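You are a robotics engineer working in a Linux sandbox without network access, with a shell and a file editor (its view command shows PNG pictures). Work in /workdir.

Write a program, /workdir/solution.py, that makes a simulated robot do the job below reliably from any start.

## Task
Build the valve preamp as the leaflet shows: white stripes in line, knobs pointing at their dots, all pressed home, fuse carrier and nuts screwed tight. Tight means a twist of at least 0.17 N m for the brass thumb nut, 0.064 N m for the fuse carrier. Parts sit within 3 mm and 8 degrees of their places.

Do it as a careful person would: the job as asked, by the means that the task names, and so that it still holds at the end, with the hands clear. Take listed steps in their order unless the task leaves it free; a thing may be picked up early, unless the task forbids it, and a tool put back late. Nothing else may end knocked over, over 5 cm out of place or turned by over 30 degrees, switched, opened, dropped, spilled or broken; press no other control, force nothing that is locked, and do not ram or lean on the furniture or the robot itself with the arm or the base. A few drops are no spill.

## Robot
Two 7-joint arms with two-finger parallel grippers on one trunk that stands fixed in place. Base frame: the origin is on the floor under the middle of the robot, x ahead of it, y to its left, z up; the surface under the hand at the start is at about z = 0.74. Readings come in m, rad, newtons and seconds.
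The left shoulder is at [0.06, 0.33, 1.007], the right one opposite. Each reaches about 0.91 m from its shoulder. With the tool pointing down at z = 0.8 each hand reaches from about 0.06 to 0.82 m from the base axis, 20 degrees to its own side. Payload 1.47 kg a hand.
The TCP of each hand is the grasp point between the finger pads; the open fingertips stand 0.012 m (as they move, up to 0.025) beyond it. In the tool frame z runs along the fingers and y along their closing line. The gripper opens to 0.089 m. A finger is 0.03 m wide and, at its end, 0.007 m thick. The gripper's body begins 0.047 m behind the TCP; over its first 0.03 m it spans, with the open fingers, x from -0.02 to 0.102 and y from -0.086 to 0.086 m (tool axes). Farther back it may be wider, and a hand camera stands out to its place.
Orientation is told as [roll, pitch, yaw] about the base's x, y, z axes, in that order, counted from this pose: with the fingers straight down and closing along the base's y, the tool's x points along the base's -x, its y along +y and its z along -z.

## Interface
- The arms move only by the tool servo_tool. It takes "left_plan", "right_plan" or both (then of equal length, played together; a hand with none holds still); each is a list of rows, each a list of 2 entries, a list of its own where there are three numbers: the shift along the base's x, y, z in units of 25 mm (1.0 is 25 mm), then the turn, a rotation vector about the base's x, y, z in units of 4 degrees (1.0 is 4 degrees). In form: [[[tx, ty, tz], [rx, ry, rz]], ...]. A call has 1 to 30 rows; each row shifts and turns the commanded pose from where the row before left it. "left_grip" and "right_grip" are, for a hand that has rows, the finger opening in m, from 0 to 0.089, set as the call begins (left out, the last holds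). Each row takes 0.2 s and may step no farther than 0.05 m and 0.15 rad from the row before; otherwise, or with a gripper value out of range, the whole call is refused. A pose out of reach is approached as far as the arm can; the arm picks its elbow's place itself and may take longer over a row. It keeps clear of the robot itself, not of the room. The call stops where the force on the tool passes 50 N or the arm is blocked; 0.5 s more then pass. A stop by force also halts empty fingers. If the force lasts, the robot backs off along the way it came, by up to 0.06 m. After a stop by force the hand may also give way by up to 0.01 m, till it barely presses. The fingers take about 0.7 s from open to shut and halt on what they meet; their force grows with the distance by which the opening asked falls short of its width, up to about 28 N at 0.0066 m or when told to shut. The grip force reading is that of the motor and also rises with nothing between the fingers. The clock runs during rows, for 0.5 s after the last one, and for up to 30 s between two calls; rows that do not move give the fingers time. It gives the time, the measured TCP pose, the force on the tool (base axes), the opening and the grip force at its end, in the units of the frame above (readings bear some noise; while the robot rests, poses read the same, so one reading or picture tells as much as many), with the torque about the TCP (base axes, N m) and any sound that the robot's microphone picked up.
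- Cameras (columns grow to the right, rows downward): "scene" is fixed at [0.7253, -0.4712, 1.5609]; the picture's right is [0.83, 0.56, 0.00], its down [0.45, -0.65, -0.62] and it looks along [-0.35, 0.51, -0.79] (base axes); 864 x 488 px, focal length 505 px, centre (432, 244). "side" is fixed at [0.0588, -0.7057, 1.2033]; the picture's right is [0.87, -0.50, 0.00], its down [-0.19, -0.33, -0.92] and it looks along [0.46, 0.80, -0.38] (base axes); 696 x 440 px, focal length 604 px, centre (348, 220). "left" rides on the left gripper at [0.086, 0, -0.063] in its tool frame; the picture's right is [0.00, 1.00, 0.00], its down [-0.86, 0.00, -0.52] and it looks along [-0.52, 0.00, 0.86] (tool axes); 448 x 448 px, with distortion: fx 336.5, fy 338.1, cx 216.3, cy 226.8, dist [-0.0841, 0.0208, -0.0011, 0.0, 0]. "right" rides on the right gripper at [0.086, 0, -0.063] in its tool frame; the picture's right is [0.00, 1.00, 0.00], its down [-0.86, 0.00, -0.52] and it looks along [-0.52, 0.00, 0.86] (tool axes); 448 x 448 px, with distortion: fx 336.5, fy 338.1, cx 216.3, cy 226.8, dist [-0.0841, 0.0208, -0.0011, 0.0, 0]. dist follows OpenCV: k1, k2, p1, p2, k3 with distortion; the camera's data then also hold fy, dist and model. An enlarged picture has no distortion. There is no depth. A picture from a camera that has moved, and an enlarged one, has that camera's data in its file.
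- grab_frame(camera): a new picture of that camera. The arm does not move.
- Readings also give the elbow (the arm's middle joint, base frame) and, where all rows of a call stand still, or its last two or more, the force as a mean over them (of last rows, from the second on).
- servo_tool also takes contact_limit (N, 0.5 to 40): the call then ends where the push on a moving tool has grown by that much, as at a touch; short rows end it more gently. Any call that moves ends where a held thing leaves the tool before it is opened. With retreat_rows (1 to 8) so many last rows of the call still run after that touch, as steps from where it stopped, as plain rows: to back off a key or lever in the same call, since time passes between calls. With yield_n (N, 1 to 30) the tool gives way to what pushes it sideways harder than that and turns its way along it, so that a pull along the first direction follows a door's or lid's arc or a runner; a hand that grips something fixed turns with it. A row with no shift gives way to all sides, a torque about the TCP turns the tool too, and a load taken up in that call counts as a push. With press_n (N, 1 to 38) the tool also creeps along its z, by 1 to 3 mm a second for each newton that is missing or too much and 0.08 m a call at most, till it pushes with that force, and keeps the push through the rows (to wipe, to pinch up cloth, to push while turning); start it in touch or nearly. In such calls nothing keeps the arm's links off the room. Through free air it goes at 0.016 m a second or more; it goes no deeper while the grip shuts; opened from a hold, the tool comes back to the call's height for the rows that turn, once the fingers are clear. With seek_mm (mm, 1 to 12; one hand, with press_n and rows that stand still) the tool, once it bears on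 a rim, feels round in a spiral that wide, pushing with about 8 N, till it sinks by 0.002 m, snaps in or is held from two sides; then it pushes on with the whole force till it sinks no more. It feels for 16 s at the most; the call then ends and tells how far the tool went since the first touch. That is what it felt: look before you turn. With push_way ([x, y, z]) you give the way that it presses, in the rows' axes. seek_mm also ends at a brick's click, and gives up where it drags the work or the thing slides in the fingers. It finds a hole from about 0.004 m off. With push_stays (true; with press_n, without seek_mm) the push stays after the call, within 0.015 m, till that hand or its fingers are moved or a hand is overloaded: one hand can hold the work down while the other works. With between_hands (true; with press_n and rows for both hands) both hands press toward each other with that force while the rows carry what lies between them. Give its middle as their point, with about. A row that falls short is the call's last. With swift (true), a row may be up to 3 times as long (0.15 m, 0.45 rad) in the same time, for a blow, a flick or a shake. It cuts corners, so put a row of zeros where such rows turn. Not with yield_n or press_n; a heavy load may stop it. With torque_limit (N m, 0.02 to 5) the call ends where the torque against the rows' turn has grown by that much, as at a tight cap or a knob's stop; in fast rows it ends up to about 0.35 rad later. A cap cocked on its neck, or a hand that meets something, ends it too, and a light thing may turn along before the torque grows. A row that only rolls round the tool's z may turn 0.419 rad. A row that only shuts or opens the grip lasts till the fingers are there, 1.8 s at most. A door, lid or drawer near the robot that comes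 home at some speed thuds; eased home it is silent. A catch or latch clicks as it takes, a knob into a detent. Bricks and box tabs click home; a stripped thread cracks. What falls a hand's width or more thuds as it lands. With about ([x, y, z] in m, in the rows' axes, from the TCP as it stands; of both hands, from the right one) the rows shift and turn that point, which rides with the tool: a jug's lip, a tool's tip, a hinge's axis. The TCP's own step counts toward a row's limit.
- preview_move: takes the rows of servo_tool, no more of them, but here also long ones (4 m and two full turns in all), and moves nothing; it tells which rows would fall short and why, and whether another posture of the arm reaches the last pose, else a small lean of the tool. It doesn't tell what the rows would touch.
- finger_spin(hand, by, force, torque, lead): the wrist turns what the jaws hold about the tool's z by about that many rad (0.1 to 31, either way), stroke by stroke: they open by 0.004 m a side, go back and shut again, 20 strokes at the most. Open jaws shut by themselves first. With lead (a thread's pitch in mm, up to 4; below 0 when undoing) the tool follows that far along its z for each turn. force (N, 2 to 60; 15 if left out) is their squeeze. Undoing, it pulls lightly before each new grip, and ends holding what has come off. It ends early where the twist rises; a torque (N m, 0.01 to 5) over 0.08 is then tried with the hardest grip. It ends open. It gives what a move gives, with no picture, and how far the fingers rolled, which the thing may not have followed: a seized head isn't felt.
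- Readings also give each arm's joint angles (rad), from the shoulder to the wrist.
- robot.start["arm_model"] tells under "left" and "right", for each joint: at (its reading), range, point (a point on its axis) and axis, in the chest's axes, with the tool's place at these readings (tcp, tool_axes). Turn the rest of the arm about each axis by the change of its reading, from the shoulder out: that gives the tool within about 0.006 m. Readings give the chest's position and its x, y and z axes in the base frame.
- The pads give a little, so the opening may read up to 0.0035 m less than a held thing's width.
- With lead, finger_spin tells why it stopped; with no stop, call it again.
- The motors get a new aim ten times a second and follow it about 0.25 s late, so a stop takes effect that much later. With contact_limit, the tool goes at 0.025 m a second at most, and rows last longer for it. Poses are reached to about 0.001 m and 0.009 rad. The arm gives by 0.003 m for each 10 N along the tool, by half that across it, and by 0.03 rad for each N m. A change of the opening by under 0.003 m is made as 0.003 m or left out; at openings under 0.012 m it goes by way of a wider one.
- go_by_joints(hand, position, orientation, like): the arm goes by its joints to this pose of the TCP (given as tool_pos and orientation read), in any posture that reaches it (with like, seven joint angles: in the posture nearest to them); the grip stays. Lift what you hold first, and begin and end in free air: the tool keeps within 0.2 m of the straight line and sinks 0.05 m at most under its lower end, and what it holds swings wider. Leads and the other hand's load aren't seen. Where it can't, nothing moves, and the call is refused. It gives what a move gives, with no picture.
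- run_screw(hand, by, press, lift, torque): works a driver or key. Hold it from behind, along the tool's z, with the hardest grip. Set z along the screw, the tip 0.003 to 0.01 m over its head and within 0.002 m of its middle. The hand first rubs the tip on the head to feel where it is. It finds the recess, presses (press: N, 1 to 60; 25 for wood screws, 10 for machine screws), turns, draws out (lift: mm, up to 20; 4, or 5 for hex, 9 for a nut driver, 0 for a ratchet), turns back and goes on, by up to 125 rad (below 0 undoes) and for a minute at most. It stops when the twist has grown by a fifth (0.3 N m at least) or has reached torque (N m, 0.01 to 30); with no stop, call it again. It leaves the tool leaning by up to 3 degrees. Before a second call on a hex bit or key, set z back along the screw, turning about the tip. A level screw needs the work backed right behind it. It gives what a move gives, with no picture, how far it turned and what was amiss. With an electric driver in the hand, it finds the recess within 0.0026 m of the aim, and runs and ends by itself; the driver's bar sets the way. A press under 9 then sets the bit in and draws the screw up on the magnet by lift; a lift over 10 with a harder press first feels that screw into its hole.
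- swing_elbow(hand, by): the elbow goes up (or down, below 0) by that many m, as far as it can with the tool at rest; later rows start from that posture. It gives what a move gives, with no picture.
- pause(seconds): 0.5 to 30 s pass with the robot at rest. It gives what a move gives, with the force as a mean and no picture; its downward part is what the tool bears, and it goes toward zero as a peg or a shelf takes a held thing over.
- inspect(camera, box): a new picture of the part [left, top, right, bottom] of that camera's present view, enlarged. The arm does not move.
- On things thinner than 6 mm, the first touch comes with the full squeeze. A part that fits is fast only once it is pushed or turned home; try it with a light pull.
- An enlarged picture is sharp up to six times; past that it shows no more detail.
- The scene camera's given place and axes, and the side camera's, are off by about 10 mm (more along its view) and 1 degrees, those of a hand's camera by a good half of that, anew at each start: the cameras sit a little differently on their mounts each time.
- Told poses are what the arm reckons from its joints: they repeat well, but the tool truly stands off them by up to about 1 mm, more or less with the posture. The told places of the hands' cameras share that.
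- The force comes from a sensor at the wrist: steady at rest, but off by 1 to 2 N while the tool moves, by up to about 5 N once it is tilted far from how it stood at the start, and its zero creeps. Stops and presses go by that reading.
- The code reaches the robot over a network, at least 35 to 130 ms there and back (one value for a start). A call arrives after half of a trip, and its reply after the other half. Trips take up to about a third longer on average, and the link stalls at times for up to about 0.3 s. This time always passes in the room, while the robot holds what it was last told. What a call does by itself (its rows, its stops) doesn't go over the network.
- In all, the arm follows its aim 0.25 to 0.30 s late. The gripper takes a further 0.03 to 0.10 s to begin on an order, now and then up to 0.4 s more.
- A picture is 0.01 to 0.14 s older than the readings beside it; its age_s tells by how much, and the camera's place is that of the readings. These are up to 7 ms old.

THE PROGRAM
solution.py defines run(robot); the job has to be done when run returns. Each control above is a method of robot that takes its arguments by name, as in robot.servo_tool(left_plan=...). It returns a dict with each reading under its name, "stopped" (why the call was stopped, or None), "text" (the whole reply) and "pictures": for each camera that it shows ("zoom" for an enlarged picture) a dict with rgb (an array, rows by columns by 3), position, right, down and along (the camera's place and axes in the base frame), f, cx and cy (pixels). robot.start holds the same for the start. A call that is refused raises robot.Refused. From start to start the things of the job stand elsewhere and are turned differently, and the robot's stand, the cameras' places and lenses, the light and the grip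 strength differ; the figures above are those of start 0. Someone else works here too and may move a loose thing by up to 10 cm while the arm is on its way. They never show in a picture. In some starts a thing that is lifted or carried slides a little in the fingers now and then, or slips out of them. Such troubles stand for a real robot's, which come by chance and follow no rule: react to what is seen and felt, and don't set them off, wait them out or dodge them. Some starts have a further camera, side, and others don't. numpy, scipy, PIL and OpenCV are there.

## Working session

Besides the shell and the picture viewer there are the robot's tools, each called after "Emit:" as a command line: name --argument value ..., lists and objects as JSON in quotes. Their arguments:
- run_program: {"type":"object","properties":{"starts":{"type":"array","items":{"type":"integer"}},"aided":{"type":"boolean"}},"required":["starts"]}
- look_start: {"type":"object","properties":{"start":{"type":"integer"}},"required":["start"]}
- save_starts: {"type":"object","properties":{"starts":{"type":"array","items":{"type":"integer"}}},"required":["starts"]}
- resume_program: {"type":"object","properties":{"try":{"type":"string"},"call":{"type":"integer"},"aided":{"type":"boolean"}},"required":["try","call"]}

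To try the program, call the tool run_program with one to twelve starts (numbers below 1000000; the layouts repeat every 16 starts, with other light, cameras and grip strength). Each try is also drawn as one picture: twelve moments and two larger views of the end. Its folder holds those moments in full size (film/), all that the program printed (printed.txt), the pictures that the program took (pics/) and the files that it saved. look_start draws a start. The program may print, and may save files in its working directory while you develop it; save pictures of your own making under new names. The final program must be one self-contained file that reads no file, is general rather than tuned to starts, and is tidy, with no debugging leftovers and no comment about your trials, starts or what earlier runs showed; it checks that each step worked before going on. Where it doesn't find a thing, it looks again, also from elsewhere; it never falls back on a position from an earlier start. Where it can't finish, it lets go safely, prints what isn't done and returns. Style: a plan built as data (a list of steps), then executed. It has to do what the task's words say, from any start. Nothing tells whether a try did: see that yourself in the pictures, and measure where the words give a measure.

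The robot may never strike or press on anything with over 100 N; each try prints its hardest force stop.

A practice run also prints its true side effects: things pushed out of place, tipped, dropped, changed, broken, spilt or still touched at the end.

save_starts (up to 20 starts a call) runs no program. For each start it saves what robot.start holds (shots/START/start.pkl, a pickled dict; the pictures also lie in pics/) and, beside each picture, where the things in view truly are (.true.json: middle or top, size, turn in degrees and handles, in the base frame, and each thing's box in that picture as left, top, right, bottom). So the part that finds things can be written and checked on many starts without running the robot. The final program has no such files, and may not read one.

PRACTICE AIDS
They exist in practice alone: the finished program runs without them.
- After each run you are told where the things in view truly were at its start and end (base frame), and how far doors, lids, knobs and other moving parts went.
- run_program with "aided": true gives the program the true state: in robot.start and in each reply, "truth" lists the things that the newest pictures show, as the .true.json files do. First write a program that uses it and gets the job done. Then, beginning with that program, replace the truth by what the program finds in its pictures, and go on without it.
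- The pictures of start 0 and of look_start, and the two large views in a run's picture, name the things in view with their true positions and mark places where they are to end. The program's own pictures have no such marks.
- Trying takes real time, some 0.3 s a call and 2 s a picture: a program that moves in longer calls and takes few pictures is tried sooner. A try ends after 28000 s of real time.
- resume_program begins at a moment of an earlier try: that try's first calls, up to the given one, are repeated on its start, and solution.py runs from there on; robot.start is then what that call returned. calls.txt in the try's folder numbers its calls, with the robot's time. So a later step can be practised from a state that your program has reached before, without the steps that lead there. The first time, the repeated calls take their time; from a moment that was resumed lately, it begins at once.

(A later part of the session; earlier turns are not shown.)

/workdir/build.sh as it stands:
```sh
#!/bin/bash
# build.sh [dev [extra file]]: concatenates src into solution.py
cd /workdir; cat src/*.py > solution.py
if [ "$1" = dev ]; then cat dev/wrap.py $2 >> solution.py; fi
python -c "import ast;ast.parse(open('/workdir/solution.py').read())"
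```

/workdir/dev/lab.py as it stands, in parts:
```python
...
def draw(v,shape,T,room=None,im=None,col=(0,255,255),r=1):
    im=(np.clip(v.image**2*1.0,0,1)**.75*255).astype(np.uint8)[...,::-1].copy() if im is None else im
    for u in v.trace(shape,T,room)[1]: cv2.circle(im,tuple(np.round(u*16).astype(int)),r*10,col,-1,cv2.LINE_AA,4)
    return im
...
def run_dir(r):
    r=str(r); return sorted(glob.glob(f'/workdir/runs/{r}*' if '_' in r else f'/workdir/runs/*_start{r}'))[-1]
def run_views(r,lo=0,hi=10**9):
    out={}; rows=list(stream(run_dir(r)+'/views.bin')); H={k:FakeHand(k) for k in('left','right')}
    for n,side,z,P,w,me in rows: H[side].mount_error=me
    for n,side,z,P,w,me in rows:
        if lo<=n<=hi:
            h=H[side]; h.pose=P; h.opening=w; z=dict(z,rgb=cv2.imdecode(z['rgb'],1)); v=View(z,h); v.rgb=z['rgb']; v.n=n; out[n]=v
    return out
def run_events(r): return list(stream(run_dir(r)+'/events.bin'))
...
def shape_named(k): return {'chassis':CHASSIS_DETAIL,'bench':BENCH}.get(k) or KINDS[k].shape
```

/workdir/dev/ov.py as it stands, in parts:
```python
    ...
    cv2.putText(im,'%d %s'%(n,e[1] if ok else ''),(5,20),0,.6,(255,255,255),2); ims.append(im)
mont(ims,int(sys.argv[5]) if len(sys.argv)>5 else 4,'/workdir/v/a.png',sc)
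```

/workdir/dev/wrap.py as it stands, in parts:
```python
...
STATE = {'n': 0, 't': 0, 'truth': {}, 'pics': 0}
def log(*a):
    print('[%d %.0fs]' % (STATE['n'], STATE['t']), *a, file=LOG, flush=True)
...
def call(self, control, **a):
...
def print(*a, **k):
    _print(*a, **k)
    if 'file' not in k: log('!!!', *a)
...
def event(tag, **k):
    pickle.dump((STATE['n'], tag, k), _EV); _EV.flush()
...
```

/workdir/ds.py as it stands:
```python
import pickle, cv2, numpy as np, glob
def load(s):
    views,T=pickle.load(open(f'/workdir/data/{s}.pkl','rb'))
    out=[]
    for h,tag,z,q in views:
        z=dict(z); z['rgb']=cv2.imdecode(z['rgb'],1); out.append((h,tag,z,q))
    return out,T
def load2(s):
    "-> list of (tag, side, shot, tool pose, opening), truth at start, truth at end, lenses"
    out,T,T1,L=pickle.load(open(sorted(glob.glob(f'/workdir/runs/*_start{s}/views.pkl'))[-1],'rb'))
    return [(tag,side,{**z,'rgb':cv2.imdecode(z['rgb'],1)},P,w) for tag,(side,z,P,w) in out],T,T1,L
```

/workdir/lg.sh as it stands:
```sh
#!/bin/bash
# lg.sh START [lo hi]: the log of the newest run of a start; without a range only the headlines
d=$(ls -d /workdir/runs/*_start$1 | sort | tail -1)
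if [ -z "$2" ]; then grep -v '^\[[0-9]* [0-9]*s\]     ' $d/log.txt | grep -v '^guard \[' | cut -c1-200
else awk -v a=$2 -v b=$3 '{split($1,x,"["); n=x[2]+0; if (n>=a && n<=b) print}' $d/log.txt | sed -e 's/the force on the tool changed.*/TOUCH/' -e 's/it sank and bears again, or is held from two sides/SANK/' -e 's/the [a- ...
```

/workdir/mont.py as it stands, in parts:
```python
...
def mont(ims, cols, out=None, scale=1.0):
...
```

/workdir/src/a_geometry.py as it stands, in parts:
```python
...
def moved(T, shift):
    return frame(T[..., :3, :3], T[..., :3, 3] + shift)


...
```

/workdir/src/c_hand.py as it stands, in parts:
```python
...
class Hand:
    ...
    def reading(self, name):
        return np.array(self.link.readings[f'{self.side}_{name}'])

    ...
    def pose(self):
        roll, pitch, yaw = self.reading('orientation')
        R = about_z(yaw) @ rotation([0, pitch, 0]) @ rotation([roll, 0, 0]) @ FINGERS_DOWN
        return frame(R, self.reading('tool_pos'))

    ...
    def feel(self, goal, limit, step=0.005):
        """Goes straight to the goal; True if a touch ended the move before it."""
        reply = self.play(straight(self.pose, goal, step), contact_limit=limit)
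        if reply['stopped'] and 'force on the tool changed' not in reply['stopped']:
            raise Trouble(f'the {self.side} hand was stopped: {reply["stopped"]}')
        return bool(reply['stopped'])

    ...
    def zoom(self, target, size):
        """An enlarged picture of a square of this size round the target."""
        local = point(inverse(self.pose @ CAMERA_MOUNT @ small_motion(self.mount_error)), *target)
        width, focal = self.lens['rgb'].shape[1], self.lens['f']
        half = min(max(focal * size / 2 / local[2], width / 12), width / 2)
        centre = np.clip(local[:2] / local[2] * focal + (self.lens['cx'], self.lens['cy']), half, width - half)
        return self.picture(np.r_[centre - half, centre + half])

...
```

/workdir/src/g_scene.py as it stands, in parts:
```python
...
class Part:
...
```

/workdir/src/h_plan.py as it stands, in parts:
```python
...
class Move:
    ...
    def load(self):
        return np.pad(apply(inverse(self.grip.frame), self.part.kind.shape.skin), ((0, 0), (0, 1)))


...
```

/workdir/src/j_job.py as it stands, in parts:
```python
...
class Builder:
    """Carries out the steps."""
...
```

```bash
cd /workdir; ./lg.sh 4 | sed -n '4,200p' | cut -c1-150 | grep -v 'check_before_pick\|^.\{8,14\} carry'; ./lg.sh 4 114 126; ./lg.sh 6 | tail -22 | cut -c1-150
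```

```text
[107 261s] study small valve (468.6 187.9 755.1 h-90.2 ax -0.00 0.00 1.00) mid [468.6 188.  791.8] [0.71, 0.71] mark 0 0.089 0.5s
[107 261s] plan_move left small valve w27.4 c1.0 pick (468.6 188.0 823.1 y104.8 l0.0,0.0) put (455.5 -66.9 870.9 y-74.5 l-0.0,0.0) hole=False 1.2s
[116 285s] held_pose d [-1.7 -1.2  0.2] r [-0.  -0.7 -0. ] [0.67, 0.65] 0.1s
[117 285s] check_before_put d [-0.4  0.7  0. ] yaw 0.06 match 0.93 0.0s
[121 294s] !!! valve V1: the small valve did not snap in
[192 422s] survey chassis (512.5 4.1 751.8 h90.6 ax 0.00 0.00 1.00) bench (507.6 -32.8 752.0 h-90.4 ax -0.00 0.00 1.00)
[206 492s] study small valve (468.2 188.4 755.2 h-92.2 ax -0.00 0.00 1.00) mid [468.1 188.6 791.8] [0.73, 0.73] mark 358 0.092 0.7s
[206 492s] plan_move left small valve w27.4 c1.0 pick (468.2 188.5 823.1 y102.8 l0.0,0.0) put (455.2 -66.5 870.7 y-74.4 l-0.0,0.0) hole=False 1.4s
[217 518s] held_pose d [-1.4 -1.5 -0.1] r [ 0.  -0.6  0. ] [0.69, 0.67] 0.1s
[218 518s] check_before_put d [-0.2  0.2  0.1] yaw -0.00 match 0.93 0.1s
[221 539s] !!! valve V1: the small valve did not snap in
[290 656s] survey chassis (512.6 3.8 751.7 h90.6 ax 0.00 -0.00 1.00) bench (507.6 -32.8 752.0 h-90.4 ax -0.00 0.00 1.00)
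[302 718s] study small valve (468.6 186.5 755.1 h-116.2 ax -0.00 0.00 1.00) mid [468.6 186.5 791.8] [0.73, 0.73] mark 334 0.077 0.6s
[302 718s] plan_move left small valve w27.4 c1.0 pick (468.6 186.5 823.1 y108.8 l0.0,0.0) put (455.3 -66.8 870.6 y-44.4 l0.0,0.0) hole=False 1.5s
[314 745s] held_pose d [-0.9 -1.   0.4] r [ 0. -1.  0.] [0.67, 0.68] 0.1s
[315 745s] check_before_put d [0.1 0.6 0. ] yaw 0.01 match 0.91 0.0s
[325 770s] === STEP valve V2
[338 811s] study small valve (608.8 186.9 754.8 h-88.8 ax -0.00 0.00 1.00) mid [608.7 186.9 791.4] [0.71, 0.71] mark 2 0.087 0.6s
[338 811s] plan_move left small valve w27.4 c0.7 pick (608.7 186.9 813.5 y61.2 l0.0,0.0) put (454.6 3.8 861.5 y-119.4 l0.0,0.0) hole=False 1.3s
[350 838s] held_pose d [-1.5 -0.7 -0.9] r [ 0.  -0.1 -0. ] [0.61, 0.63] 0.1s
[351 838s] check_before_put d [-0.5  0.2  0.1] yaw 0.03 match 0.93 0.0s
[361 868s] === STEP valve V3
[374 908s] study large valve (538.9 187.4 754.9 h-88.7 ax -0.00 0.00 1.00) mid [538.7 187.4 799.5] [0.71, 0.71] mark 2 0.076 0.5s
[374 908s] plan_move left large valve w32.8 c0.7 pick (538.8 187.4 818.6 y76.3 l0.0,0.0) put (453.4 74.0 866.6 y-104.4 l0.0,0.0) hole=False 1.2s
[387 936s] held_pose d [-2.4 -0.6  0.3] r [-0.  -0.6 -0. ] [0.65, 0.65] 0.1s
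[388 936s] check_before_put d [ 0.3  0.  -0.1] yaw 0.03 match 0.85 0.0s
[397 958s] === STEP can over V1
[406 987s] study can (677.5 246.1 770.3 h119.9 ax -0.50 0.87 0.01) mid [656.9 282.  770.7] [0.72, 0.72] mark None 0.5s
[406 987s] plan_move left can w37.6 c1.4 pick (653.0 288.8 786.5 y119.8 l-51.6,-29.6) put (559.7 292.7 801.2 y-90.4 l-30.0,0.2) hole=False 3.4s
[419 1018s] held_pose d [-0.6 -0.6  0.4] r [ 0.   0.1 -0. ] [0.72, 0.73] 0.1s
[420 1018s] check_before_put d [-0.8  0.2  0. ] yaw -0.11 match 0.77 0.0s
[436 1061s] study can (559.2 276.8 752.2 h-90.4 ax 0.00 0.00 1.00) mid [559.2 276.8 793.6] [0.63, 0.63] mark None 0.5s
[436 1061s] plan_move left can w37.6 c0.7 pick (559.2 276.8 817.7 y74.6 l0.0,0.0) put (455.3 -66.0 868.2 y-74.4 l0.0,0.0) hole=False 1.5s
[448 1089s] held_pose d [-1.5 -1.2 -0.2] r [ 0.  -0.5  0. ] [0.77, 0.8] 0.1s
[449 1089s] check_before_put d [-0.2 -0.2  0.1] yaw -0.03 match 0.93 0.0s
[454 1104s] !!! can over V1: the left hand fell short
[520 1220s] survey chassis (512.6 4.0 751.9 h90.6 ax 0.00 0.00 1.00) bench (507.6 -32.8 752.0 h-90.4 ax -0.00 0.00 1.00)
[530 1279s] study can (361.8 342.4 770.3 h-2.4 ax 1.00 -0.05 0.01) mid [403.1 340.4 770.6] [0.79, 0.79] mark None 0.5s
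[530 1279s] plan_move left can w37.6 c1.5 pick (404.9 340.3 789.3 y-2.7 l1.8,37.6) put (449.1 293.8 795.2 y-120.4 l-44.9,26.3) hole=False 4.3s
[544 1313s] held_pose d [-0.4 -0.4 -1.2] r [-0.   0.4  0. ] [0.68, 0.44] 0.0s
[545 1313s] check_before_put d [-0.2  0.6  0. ] yaw 0.01 match 0.62 0.1s
[561 1358s] study can (439.0 277.7 752.0 h-90.4 ax 0.00 0.00 1.00) mid [439.  277.7 793.3] [0.61, 0.61] mark None 0.5s
[561 1358s] plan_move left can w37.6 c0.7 pick (439.0 277.7 804.5 y149.6 l0.0,0.0) put (455.4 -66.6 855.4 y75.6 l-0.0,0.0) hole=False 1.2s
[572 1382s] held_pose d [ 0.5  0.2 -0.4] r [-0.  -0.2 -0. ] [0.75, 0.74] 0.1s
[573 1382s] check_before_put d [0.  0.4 0. ] yaw 0.05 match 0.93 0.0s
[577 1403s] !!! can over V1: the can did not snap in
[585 1426s] !!! Not done: can over V1, can over V2, capacitor C1, capacitor C2, transformer T1, fuse carrier F1, knob GAIN, knob TONE, knob LEVEL, val
[114] l 30  (457.0 -40.7 905.5 y-93.2 l-0.1,0.0) F [ 0.1  0.4 -0.8] Mz 0.000 w 26.9 
[115] l 6  (455.0 -67.5 905.6 y-74.7 l-0.2,-0.1) F [-0.1  0.6 -0.9] Mz 0.010 w 26.9 
[116] held_pose d [-1.7 -1.2  0.2] r [-0.  -0.7 -0. ] [0.67, 0.65] 0.1s
[117] check_before_put d [-0.4  0.7  0. ] yaw 0.06 match 0.93 0.0s
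[117] carry put (456.0 -65.0 871.2 y-74.4 l0.7,0.2) 0.2s
[118] l 2  (455.4 -65.3 894.1 y-74.2 l0.5,0.0) F [-0.1  0.3 -0.9] Mz 0.010 w 26.9 
[119] l 2  (456.0 -64.4 893.9 y-74.2 l0.8,0.4) F [ 0.   0.4 -0.8] Mz 0.010 w 26.9 
[120] l 10 {contact_limit: 3} (456.5 -64.6 882.5 y-74.7 l0.6,0.2) F [ 0.2  0.5 -0.1] Mz 0.000 w 26.9 TOUCH
[121] l 3 {press_n: 25, seek_mm: 4} (456.1 -67.0 875.5 y-74.5 l2.0,-0.6) F [-0.1  0.6  0.3] Mz 0.030 w 26.9 SANK went: [-0.0008, -0.0022, -0.006]
[121] !!! valve V1: the small valve did not snap in
[122] l 9 {contact_limit: 8} (456.4 -67.1 910.4 y-74.5 l2.1,-0.5) F [ 0.1  0.6 -0.9] Mz 0.000 w 26.9 
[123] l 30  (467.4 163.0 983.3 y123.1 l0.4,-0.1) F [ 0.1  0.2 -0.7] Mz 0.020 w 26.9 
[124] l 6  (467.7 188.1 857.4 y104.9 l-0.1,-0.0) F [ 0.2  0.6 -0.9] Mz 0.000 w 26.9 
[125] l 25 {contact_limit: 3} (468.5 188.1 833.6 y104.9 l-0.1,-0.0) F [-0.3  0.4 -0.2] Mz 0.010 w 26.9 TOUCH
[126] l 5 {left_grip: 0.0344} (468.5 188.1 833.6 y104.9 l-0.1,-0.0) F [ 0.1  0.1 -0.4] Mz 0.020 w 34.7 
[317 764s] === STEP capacitor C1
[326 790s] study capacitor (458.4 -147.8 766.0 h-86.4 ax 0.00 0.00 1.00) mid [ 458.5 -147.8  793. ] [0.83, 0.83] mark None 0.4s
[326 790s] plan_move right capacitor w30.0 c0.7 pick (458.5 -147.8 810.9 y138.6 l0.0,0.0) put (438.6 23.7 848.6 y10.9 l0.0,-0.0) hole=False 1.5s
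[329 800s] check_before_pick d [ 0.1 -0.3 -0. ] r [0. 0. 0.] like 0.75 0.0s
[339 820s] held_pose d [ 1.2  0.  -1.7] r [ 0.  -0.5  0. ] [0.78, 0.78] 0.1s
[340 820s] check_before_put d [-0.2 -0.2  0.2] yaw -0.10 match 0.81 0.0s
[340 820s] carry put (439.9 23.8 847.0 y10.8 l-0.1,0.5) 0.2s
[349 845s] === STEP capacitor C2
[358 872s] study capacitor (528.5 -143.1 765.9 h-86.4 ax 0.00 -0.00 1.00) mid [ 528.5 -143.1  792.9] [0.86, 0.86] mark None 0.5s
[358 872s] plan_move right capacitor w30.0 c0.7 pick (528.5 -143.1 810.8 y123.6 l0.0,0.0) put (443.2 88.3 848.8 y-4.2 l0.0,-0.0) hole=False 1.8s
[361 882s] check_before_pick d [-0.1 -0.5  0. ] r [0. 0. 0.] like 0.77 0.0s
[370 900s] held_pose d [ 0.8 -0.  -1.4] r [-0.  -0.7 -0. ] [0.78, 0.78] 0.0s
[371 900s] check_before_put d [-0.4  0.4  0.1] yaw -0.02 match 0.80 0.0s
[371 900s] carry put (444.1 88.7 847.4 y-4.2 l0.0,0.7) 0.2s
[380 925s] === STEP transformer T1
[389 950s] study transformer (366.3 236.9 769.1 h-5.4 ax -0.99 0.10 -0.01) mid [337.  239.9 768.9] [0.75, 0.75] mark None 0.5s
[389 950s] plan_move right transformer w34.0 c1.7 pick (304.7 243.3 782.9 y-5.9 l-3.1,-30.1) put (463.8 -160.1 825.0 y-71.3 l56.9,19.2) hole=True 5.9s
[392 967s] !!! transformer T1: the right hand fell short
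[407 994s] !!! transformer T1: the chassis is not to be seen
[421 1020s] !!! transformer T1: the chassis is not to be seen
[435 1047s] !!! transformer T1: the chassis is not to be seen
[438 1059s] !!! Not done: transformer T1, fuse carrier F1, knob GAIN, knob TONE, knob LEVEL, valve guard, left thumb nut, right thumb nut
```

```bash
cd /workdir; ./lg.sh 4 218 221;./lg.sh 4 315 320;  ./lg.sh 4 351 356; ./lg.sh 4 449 456;  ./lg.sh 4 573 578; ./lg.sh 6 389 396; cd dev; cat > t_held.py <<'E'
from lab import *
ims=[]
for r in sys.argv[1:]:
    V=run_views(r); E=run_events(r)
    for n,tag,e in E:
        if tag=='held':
            v=V[n]; im=draw(v,shape_named(e['kind']),e['before'],col=(0,0,255)); im=draw(v,shape_named(e['kind']),e['pose'],im=im); cv2.putText(im,'%s %d'%(r,n),(5,20),0,.6,(255,255,255),2); ims.append(im)
mont(ims[:9],3,'/workdir/v/a.png',1)
E
python t_held.py 4
```

```text
[218] check_before_put d [-0.2  0.2  0.1] yaw -0.00 match 0.93 0.1s
[218] carry put (456.2 -65.2 870.8 y-74.4 l0.6,0.2) 0.2s
[219] l 2  (456.4 -65.6 893.5 y-74.6 l0.8,0.4) F [ 0.   0.3 -0.1] Mz 0.000 w 26.9 
[220] l 10 {contact_limit: 3} (457.0 -65.5 881.2 y-74.6 l0.8,0.3) F [-0.6  1.1  0. ] Mz 0.010 w 26.9 TOUCH
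[221] l 3 {press_n: 25, seek_mm: 4} (457.2 -64.1 875.7 y-74.3 l2.1,1.6) F [-5.9  4.1 10.2] Mz 0.000 w 26.9  went: [0.0003, 0.0014, -0.0034]
[221] !!! valve V1: the small valve did not snap in
[315] check_before_put d [0.1 0.6 0. ] yaw 0.01 match 0.91 0.0s
[315] carry put (456.2 -65.7 871.1 y-44.4 l0.7,0.7) 0.2s
[316] l 2  (456.8 -65.5 893.8 y-44.5 l0.8,0.6) F [-0.3  0.7 -1. ] Mz 0.010 w 27.3 
[317] l 2  (455.8 -66.3 894.5 y-44.5 l0.4,0.9) F [-0.2  0.7 -1.1] Mz 0.010 w 27.3 
[318] l 10 {contact_limit: 3} (456.1 -65.2 883.3 y-44.5 l0.4,0.9) F [-0.1  0.6 -0.3] Mz 0.010 w 27.3 TOUCH
[319] l 3 {press_n: 25, seek_mm: 4} (456.7 -66.8 871.1 y-44.5 l1.8,0.9) F [-0.5  1.3  0.5] Mz 0.010 w 27.3 SANK went: [0.0003, -0.0013, -0.008] heard: snap
[320] l 5 {left_grip: 0.0344} (456.7 -66.8 871.1 y-44.5 l1.8,0.9) F [-0.2  0.5 -0.6] Mz 0.010 w 33.9 
[351] check_before_put d [-0.5  0.2  0.1] yaw 0.03 match 0.93 0.0s
[351] carry put (455.5 4.9 860.7 y-119.4 l0.0,-0.0) 0.2s
[352] l 3  (454.9 4.9 884.1 y-119.6 l0.2,0.1) F [-0.4  0.6 -1.1] Mz 0.010 w 26.9 
[353] l 2  (456.1 5.1 884.2 y-119.1 l-0.0,-0.3) F [-0.3  0.5 -1. ] Mz 0.000 w 26.9 
[354] l 10 {contact_limit: 3} (455.5 4.8 870.4 y-119.6 l-0.1,-0.2) F [-0.3 -0.1 -2.6] Mz 0.000 w 26.9 TOUCH
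[355] l 3 {press_n: 25, seek_mm: 4} (456.5 5.1 860.8 y-119.8 l-0.5,0.2) F [-1.   0.5 -1.1] Mz 0.010 w 26.9 SANK went: [0.0004, 0.0004, -0.0072] heard: snap
[356] l 5 {left_grip: 0.0344} (456.5 5.1 860.8 y-119.8 l-0.5,0.2) F [-0.6  0.5 -0.7] Mz 0.010 w 34.3 
[449] check_before_put d [-0.2 -0.2  0.1] yaw -0.03 match 0.93 0.0s
[449] carry put (456.0 -65.0 868.1 y-74.4 l0.5,0.1) 0.2s
[450] l 3  (456.1 -64.8 953.9 y-74.3 l0.4,-0.0) F [-0.5  0.5 -0.5] Mz -0.010 w 37.4 
[451] l 30 {contact_limit: 3} (456.3 -65.1 869.2 y-74.3 l0.4,-0.0) F [-0.6  0.3  0.1] Mz 0.000 w 37.4 TOUCH
[452] l 8 {press_n: 25} (456.9 -67.6 854.8 y-74.4 l-0.1,-0.3) F [-4.4  2.5 17.6] Mz 0.010 w 37.4  heard: snap
[453] l 5 {left_grip: 0.0446} (456.8 -67.6 854.8 y-74.4 l-0.1,-0.3) F [-0.6  0.3 -0.5] Mz -0.010 w 44.5 
[454] l 5  (456.6 -64.6 877.7 y-74.4 l0.1,0.0) F [-0.5  0.4 -0.5] Mz -0.010 w 44.5 
[454] !!! can over V1: the left hand fell short
[455] l 30  (349.4 430.8 1127.0 y-143.6 l0.0,-0.2) F [-0.5  0.7 -0.6] Mz -0.010 w 44.5 
[456] l 5  (338.3 483.8 1144.6 y-151.0 l-0.1,-0.4) F [-0.8  0.5 -0.5] Mz -0.010 w 44.5 
[573] check_before_put d [0.  0.4 0. ] yaw 0.05 match 0.93 0.0s
[573] carry put (455.8 -65.6 855.0 y75.6 l-0.2,0.1) 0.1s
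[574] l 3  (456.0 -65.7 940.7 y75.2 l-0.2,-0.2) F [-0.7  0.4 -0.4] Mz 0.000 w 36.3 
[575] l 2  (456.0 -65.7 940.6 y75.7 l-0.2,-0.1) F [-0.7  0.4 -0.4] Mz 0.000 w 36.3 
[576] l 30 {contact_limit: 3} (455.2 -65.5 937.5 y75.7 l-0.2,-0.1) F [-0.7  0.6  0.2] Mz -0.010 w 36.3 TOUCH
[577] l 3 {press_n: 25, seek_mm: 4} (455.2 -66.0 937.2 y75.2 l-0.2,0.0) F [-1.4  4.1  8.3] Mz -0.010 w 36.3  went: [-0.0001, -0.0002, -0.0003]
[577] !!! can over V1: the can did not snap in
[578] l 9 {contact_limit: 8} (455.0 -66.7 969.0 y75.7 l-0.2,0.0) F [-0.9  0.3 -0.6] Mz 0.010 w 36.3 
[389] go_by l 0 {hand: left} (338.9 482.8 1144.6 y-151.3 l0.0,0.2) F [-0.9 -0.7  0.1] Mz 0.010 w 88.4 
[389] study transformer (366.3 236.9 769.1 h-5.4 ax -0.99 0.10 -0.01) mid [337.  239.9 768.9] [0.75, 0.75] mark None 0.5s
[389] plan_move right transformer w34.0 c1.7 pick (304.7 243.3 782.9 y-5.9 l-3.1,-30.1) put (463.8 -160.1 825.0 y-71.3 l56.9,19.2) hole=True 5.9s
[390] r 5 {right_grip: 0.053} (339.5 -483.0 1143.8 y151.4 l0.1,-0.2) F [-0.2  0.   0.3] Mz 0.010 w 52.7 
[391] r 30  (313.1 45.3 917.5 y-61.8 l-2.4,-22.3) F [-0.4 -0.4 -0.1] Mz 0.040 w 52.7 
[392] r 14  (303.9 227.2 836.0 y-11.0 l-2.7,-29.4) F [-0.5  0.1  0. ] Mz 0.000 w 52.7 
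[392] !!! transformer T1: the right hand fell short
[393] r 30  (330.6 -300.6 1073.4 y-158.1 l-0.6,-7.4) F [-0.3  0.   0.1] Mz 0.010 w 52.7 
[394] r 12  (338.9 -482.4 1144.3 y151.4 l0.2,0.0) F [-0.3  0.2  0.3] Mz 0.000 w 52.7 
[395] go_by r 0 {hand: right} (338.9 -482.3 1144.4 y151.5 l0.2,0.0) F [-0.6  0.1  0.5] Mz 0.010 w 52.7 
[396] r 5 {right_grip: 0.089} (339.0 -482.2 1144.3 y151.5 l0.2,0.0) F [-0.3  0.1  0.1] Mz 0.010 w 88.8 
```

View /workdir/v/a.png

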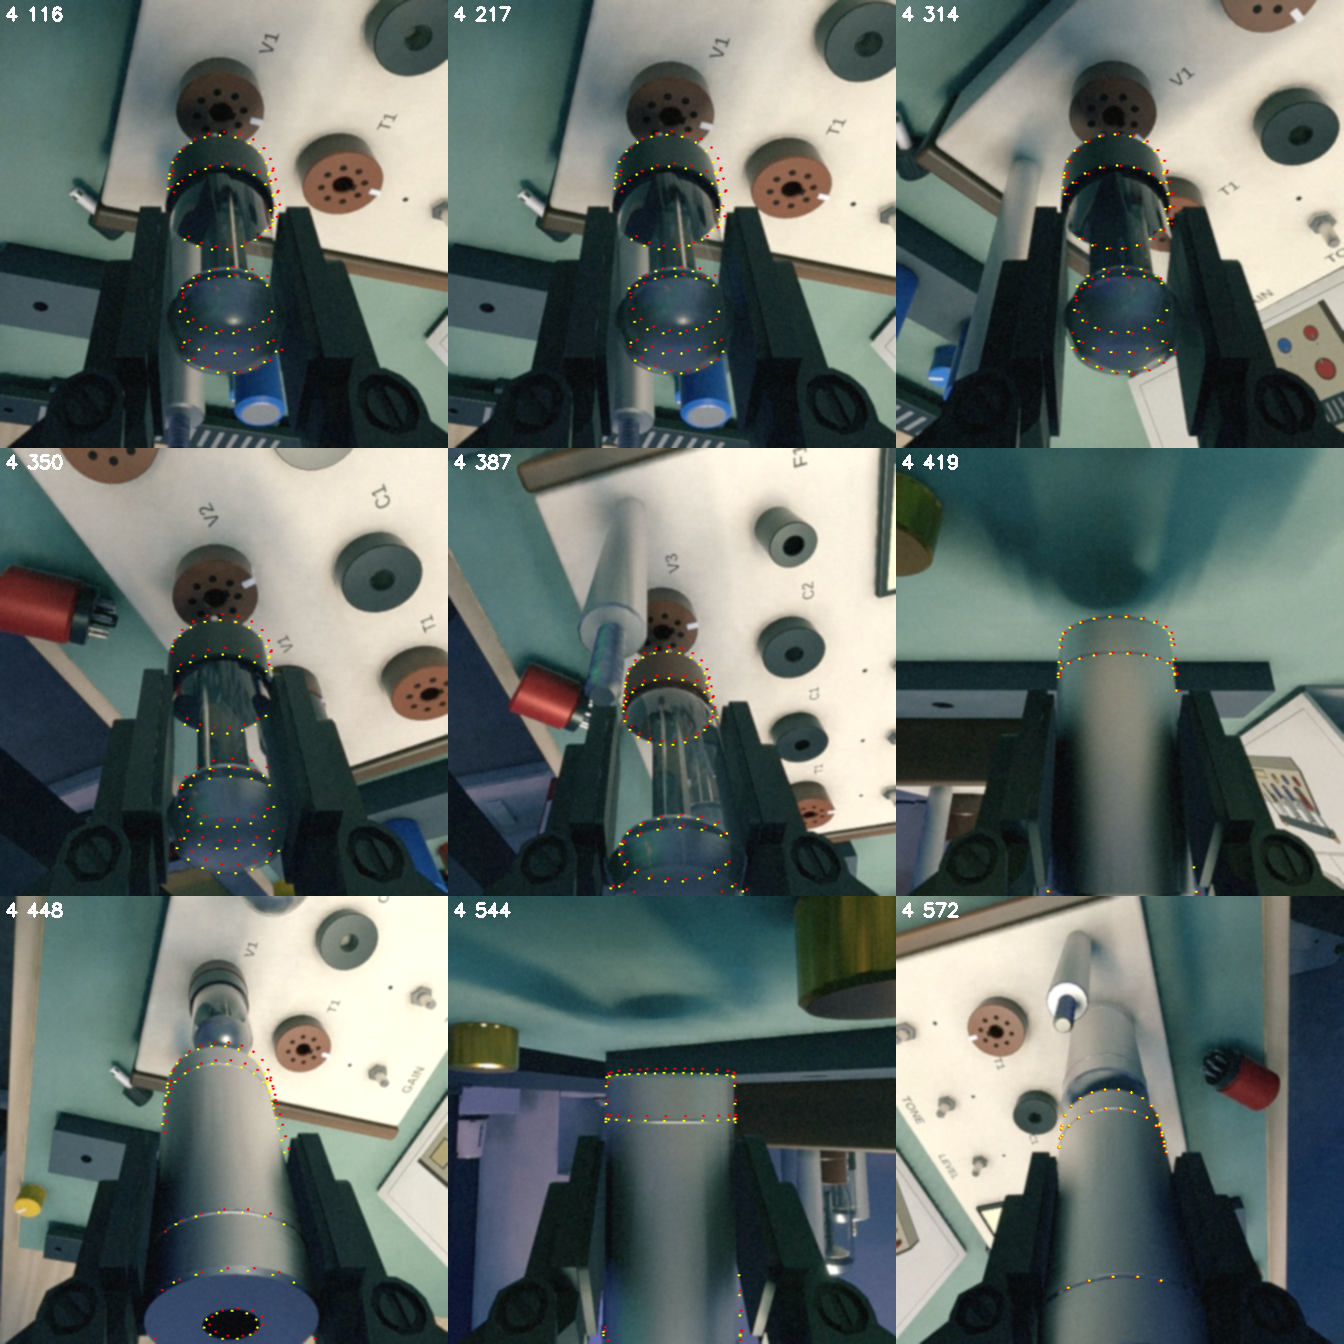

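```bash
cd /workdir; cat > dev/resume.py <<'E'
"resume.py RUN CALL [exp file]: builds a solution.py that goes on from that call of that run"
from lab import *
import base64, subprocess
d=run_dir(sys.argv[1]); n=int(sys.argv[2]); s=int(d.split('start')[-1])
st=pickle.load(open(d+'/start.pkl','rb')) if os.path.exists(d+'/start.pkl') else pickle.load(open(f'/workdir/shots/{s}/start.pkl','rb'))
keep={'arm_model':st['arm_model'],'pictures':{k:dict(f=float(st['pictures'][k]['f']),cx=float(st['pictures'][k]['cx']),cy=float(st['pictures'][k]['cy']),rgb=np.zeros((1,448),np.uint8)) for k in('left','right')},'chest axes':st['chest axes'],'chest position':st['chest position']}
sc=[e for e in run_events(sys.argv[1]) if e[1]=='scene' and e[0]<=n][-1]; print('scene of call',sc[0],'fitted',len(sc[2]['scene']['fitted']),'->',os.path.basename(d))
blob=base64.b64encode(pickle.dumps((keep,sc[2]['scene']))).decode()
txt=f'''
import base64
def restored(robot):
    keep, d = pickle.loads(base64.b64decode({blob!r}))
    robot.start.update(keep); STATE['n'] = {n}
    b = Builder(robot); sc = b.scene; sc.bench, sc.chassis = d['bench'], d['chassis']
    sc.loose = [Part(KINDS[k], P) for k, P in d['loose']]; sc.fitted = [Part(KINDS[k], P) for k, P in d['fitted']]
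    for h, m in zip(b.hands, d['mount']): h.mount_error = m
    b.observer.surveys = 1; b.up_to_date = True; STATE['hands'] = {{h.side: h for h in b.hands}}
    if 'left_tool_pos' not in robot.start: b.hands[0].link.call('pause', seconds=0.5)
    event('scene', scene=d)
    return b
def run(robot):
    b = restored(robot)
    if 'experiment' in globals(): return experiment(b)
    build(b, PLAN[len(b.scene.fitted):])
'''
open('/workdir/exp/_resume.py','w').write(txt+(open('/workdir/'+sys.argv[3]).read() if len(sys.argv)>3 else ''))
subprocess.run(['/workdir/build.sh','dev','exp/_resume.py'])
E
cat >> dev/wrap.py <<'E'
_builder_init = Builder.__init__
def builder_init(self, robot):
    pickle.dump({k: v for k, v in robot.start.items() if k in ('arm_model', 'pictures', 'chest axes', 'chest position')}, open('start.pkl', 'wb'))
    _builder_init(self, robot)
Builder.__init__ = builder_init
E
cat > exp/x1.py <<'E'
def show(h, tag=''):
    log('#', tag, 'T', h.reading('wrist_torque') * 1e3)
def experiment(b):
    h = b.hands[0]
    h.feel(moved(h.pose, -0.024 * UP), 3, 0.003); show(h)
    for k in range(16):
        F = h.reading('contact_force') - [0, .4, -.8]
        r = h.link.call('servo_tool', left_plan=[[[F[0] / 6.7 / 25 * .8, F[1] / 6.7 / 25 * .8, -1.2 / 25], [0, 0, 0]]] + [[[0, 0, 0], [0, 0, 0]]] * 2); show(h)
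        if 'snap' in r['text'] or h.reading('contact_force')[2] > 28: break
    h.zoom(h.pose[:3, 3] - [0, 0, .04], .09)
E
cd dev; python resume.py 022_start4 119 exp/x1.py
```

```text
scene of call 93 fitted 0 -> 022_start4
```

Emit:
resume_program --try "022_start4" --call 119 --aided true

```text
start 4: the program ran to its end; ended at 310 s after 18 calls; force stops 0; side effects: preamp valve is still touched; picture: runs/023_start4/film.png
truly, at the start (base frame, m): preamp chassis middle [0.513, 0.005, 0.834], turned 91.0 degrees; black valve guard middle [0.506, -0.392, 0.766], turned 0.0 degrees; small valve middle [0.47, 0.188, 0.791], turned -90.0 degrees; small valve middle [0.61, 0.187, 0.791], turned -90.0 degrees; large valve middle [0.54, 0.188, 0.799], turned -90.0 degrees; red input transformer middle [0.37, 0.011, 0.769], turned -135.0 degrees; blue capacitor middle [0.467, -0.252, 0.793], turned -90.0 degrees; screening can middle [0.658, 0.283, 0.771], turned -150.0 degrees; brass thumb nut middle [0.367, 0.287, 0.76], turned 30.0 degrees; blue capacitor middle [0.537, -0.252, 0.793], turned -90.0 degrees; screening can middle [0.404, 0.341, 0.771], turned -93.0 degrees; brass thumb nut middle [0.5, 0.322, 0.76], turned 35.0 degrees; fuse carrier middle [0.417, -0.176, 0.761], turned 55.0 degrees; red pointer knob middle [0.496, -0.345, 0.761], turned -2.0 degrees; blue pointer knob middle [0.555, -0.322, 0.761], turned 132.0 degrees; yellow pointer knob middle [0.35, -0.335, 0.761], turned 131.0 degrees
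truly, at the end (base frame, m): preamp chassis middle [0.513, 0.005, 0.834], turned 91.0 degrees; black valve guard middle [0.506, -0.392, 0.766], turned 0.0 degrees; small valve middle [0.457, -0.066, 0.844], turned 90.0 degrees; small valve middle [0.61, 0.187, 0.791], turned -90.0 degrees; large valve middle [0.54, 0.188, 0.799], turned -90.0 degrees; red input transformer middle [0.37, 0.01, 0.769], turned -135.0 degrees; blue capacitor middle [0.467, -0.252, 0.793], turned -90.0 degrees; screening can middle [0.658, 0.282, 0.771], turned -150.0 degrees; brass thumb nut middle [0.367, 0.287, 0.76], turned 30.0 degrees; blue capacitor middle [0.537, -0.252, 0.793], turned -90.0 degrees; screening can middle [0.404, 0.341, 0.771], turned -93.0 degrees; brass thumb nut middle [0.5, 0.322, 0.76], turned 35.0 degrees; fuse carrier middle [0.417, -0.176, 0.761], turned 55.0 degrees; red pointer knob middle [0.496, -0.345, 0.761], turned -2.0 degrees; blue pointer knob middle [0.555, -0.322, 0.761], turned 132.0 degrees; yellow pointer knob middle [0.35, -0.335, 0.761], turned 131.0 degrees
```

```bash
cd /workdir; ./lg.sh 4 100 200
```

```text
[120] l 10 {contact_limit: 3} (456.5 -65.3 882.9 y-74.2 l0.8,0.5) F [ 0.2  0.1 -0.3] Mz 0.010 w 26.9 TOUCH
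[120] #  T [-90.   0.  10.]
[121] l 3  (456.4 -65.1 881.8 y-74.2 l0.8,0.4) F [-0.1  0.   2.3] Mz 0.010 w 26.9 
[121] #  T [-110.   20.   10.]
[122] l 3  (456.2 -65.0 881.4 y-74.2 l0.6,0.3) F [ 0.8 -0.5  2.4] Mz 0.010 w 26.9 
[122] #  T [-170.  -30.   10.]
[123] l 3  (456.5 -65.3 881.0 y-74.2 l0.8,0.4) F [-0.5  0.5  3. ] Mz 0.010 w 26.9 
[123] #  T [-90.  20.  10.]
[124] l 3  (456.5 -65.0 879.5 y-74.2 l0.6,0.3) F [ 0.8 -0.5  2.8] Mz 0.000 w 26.9 
[124] #  T [-160.  -50.    0.]
[125] l 3  (456.8 -65.0 878.8 y-74.2 l0.8,0.4) F [-0.7  0.7  3.9] Mz 0.000 w 26.9 
[125] #  T [-100.   10.    0.]
[126] l 3  (456.9 -65.1 878.0 y-74.2 l0.7,0.3) F [-0.1 -0.2  4.5] Mz 0.010 w 26.9 
[126] #  T [-120.  -80.   10.]
[127] l 3  (457.1 -65.3 877.6 y-74.2 l0.8,0.4) F [-1.3  1.4  6.1] Mz 0.010 w 26.9 
[127] #  T [-50.  80.  10.]
[128] l 3  (456.6 -65.3 877.1 y-74.2 l0.7,0.3) F [-0.7  0.9  7.4] Mz 0.010 w 26.9 
[128] #  T [-50.  50.  10.]
[129] l 3  (456.6 -65.3 877.1 y-74.2 l0.7,0.3) F [-0.7  0.8  7.7] Mz 0.010 w 26.9 
[129] #  T [-30.  50.  10.]
[130] l 3  (456.7 -65.3 876.6 y-74.1 l0.7,0.3) F [-1.5  1.5 10.2] Mz 0.020 w 26.9 
[130] #  T [30. 70. 20.]
[131] l 3  (457.0 -65.5 876.7 y-74.1 l0.7,0.3) F [-1.5  1.9 10.6] Mz 0.010 w 26.9 
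[131] #  T [ 20. 120.  10.]
[132] l 3  (456.9 -65.3 876.4 y-74.1 l0.7,0.2) F [-1.1  1.6 12. ] Mz 0.000 w 26.9 
[132] #  T [-10.  70.   0.]
[133] l 3  (456.9 -65.3 876.2 y-74.1 l0.7,0.2) F [-1.3  2.  13.2] Mz 0.000 w 26.9 
[133] #  T [10. 80.  0.]
[134] l 3  (456.8 -65.3 875.9 y-74.1 l0.7,0.2) F [-2.   2.4 15.2] Mz 0.000 w 26.9 
[134] #  T [ 70. 110.   0.]
[135] l 3  (456.8 -65.3 875.7 y-74.1 l0.7,0.2) F [-2.6  3.  16.7] Mz 0.010 w 26.9 
[135] #  T [ 80. 140.  10.]
[136] l 3  (456.7 -65.2 875.4 y-74.1 l0.7,-0.0) F [-2.   2.6 17.5] Mz 0.010 w 26.9 
[136] #  T [ 60. 100.  10.]
```

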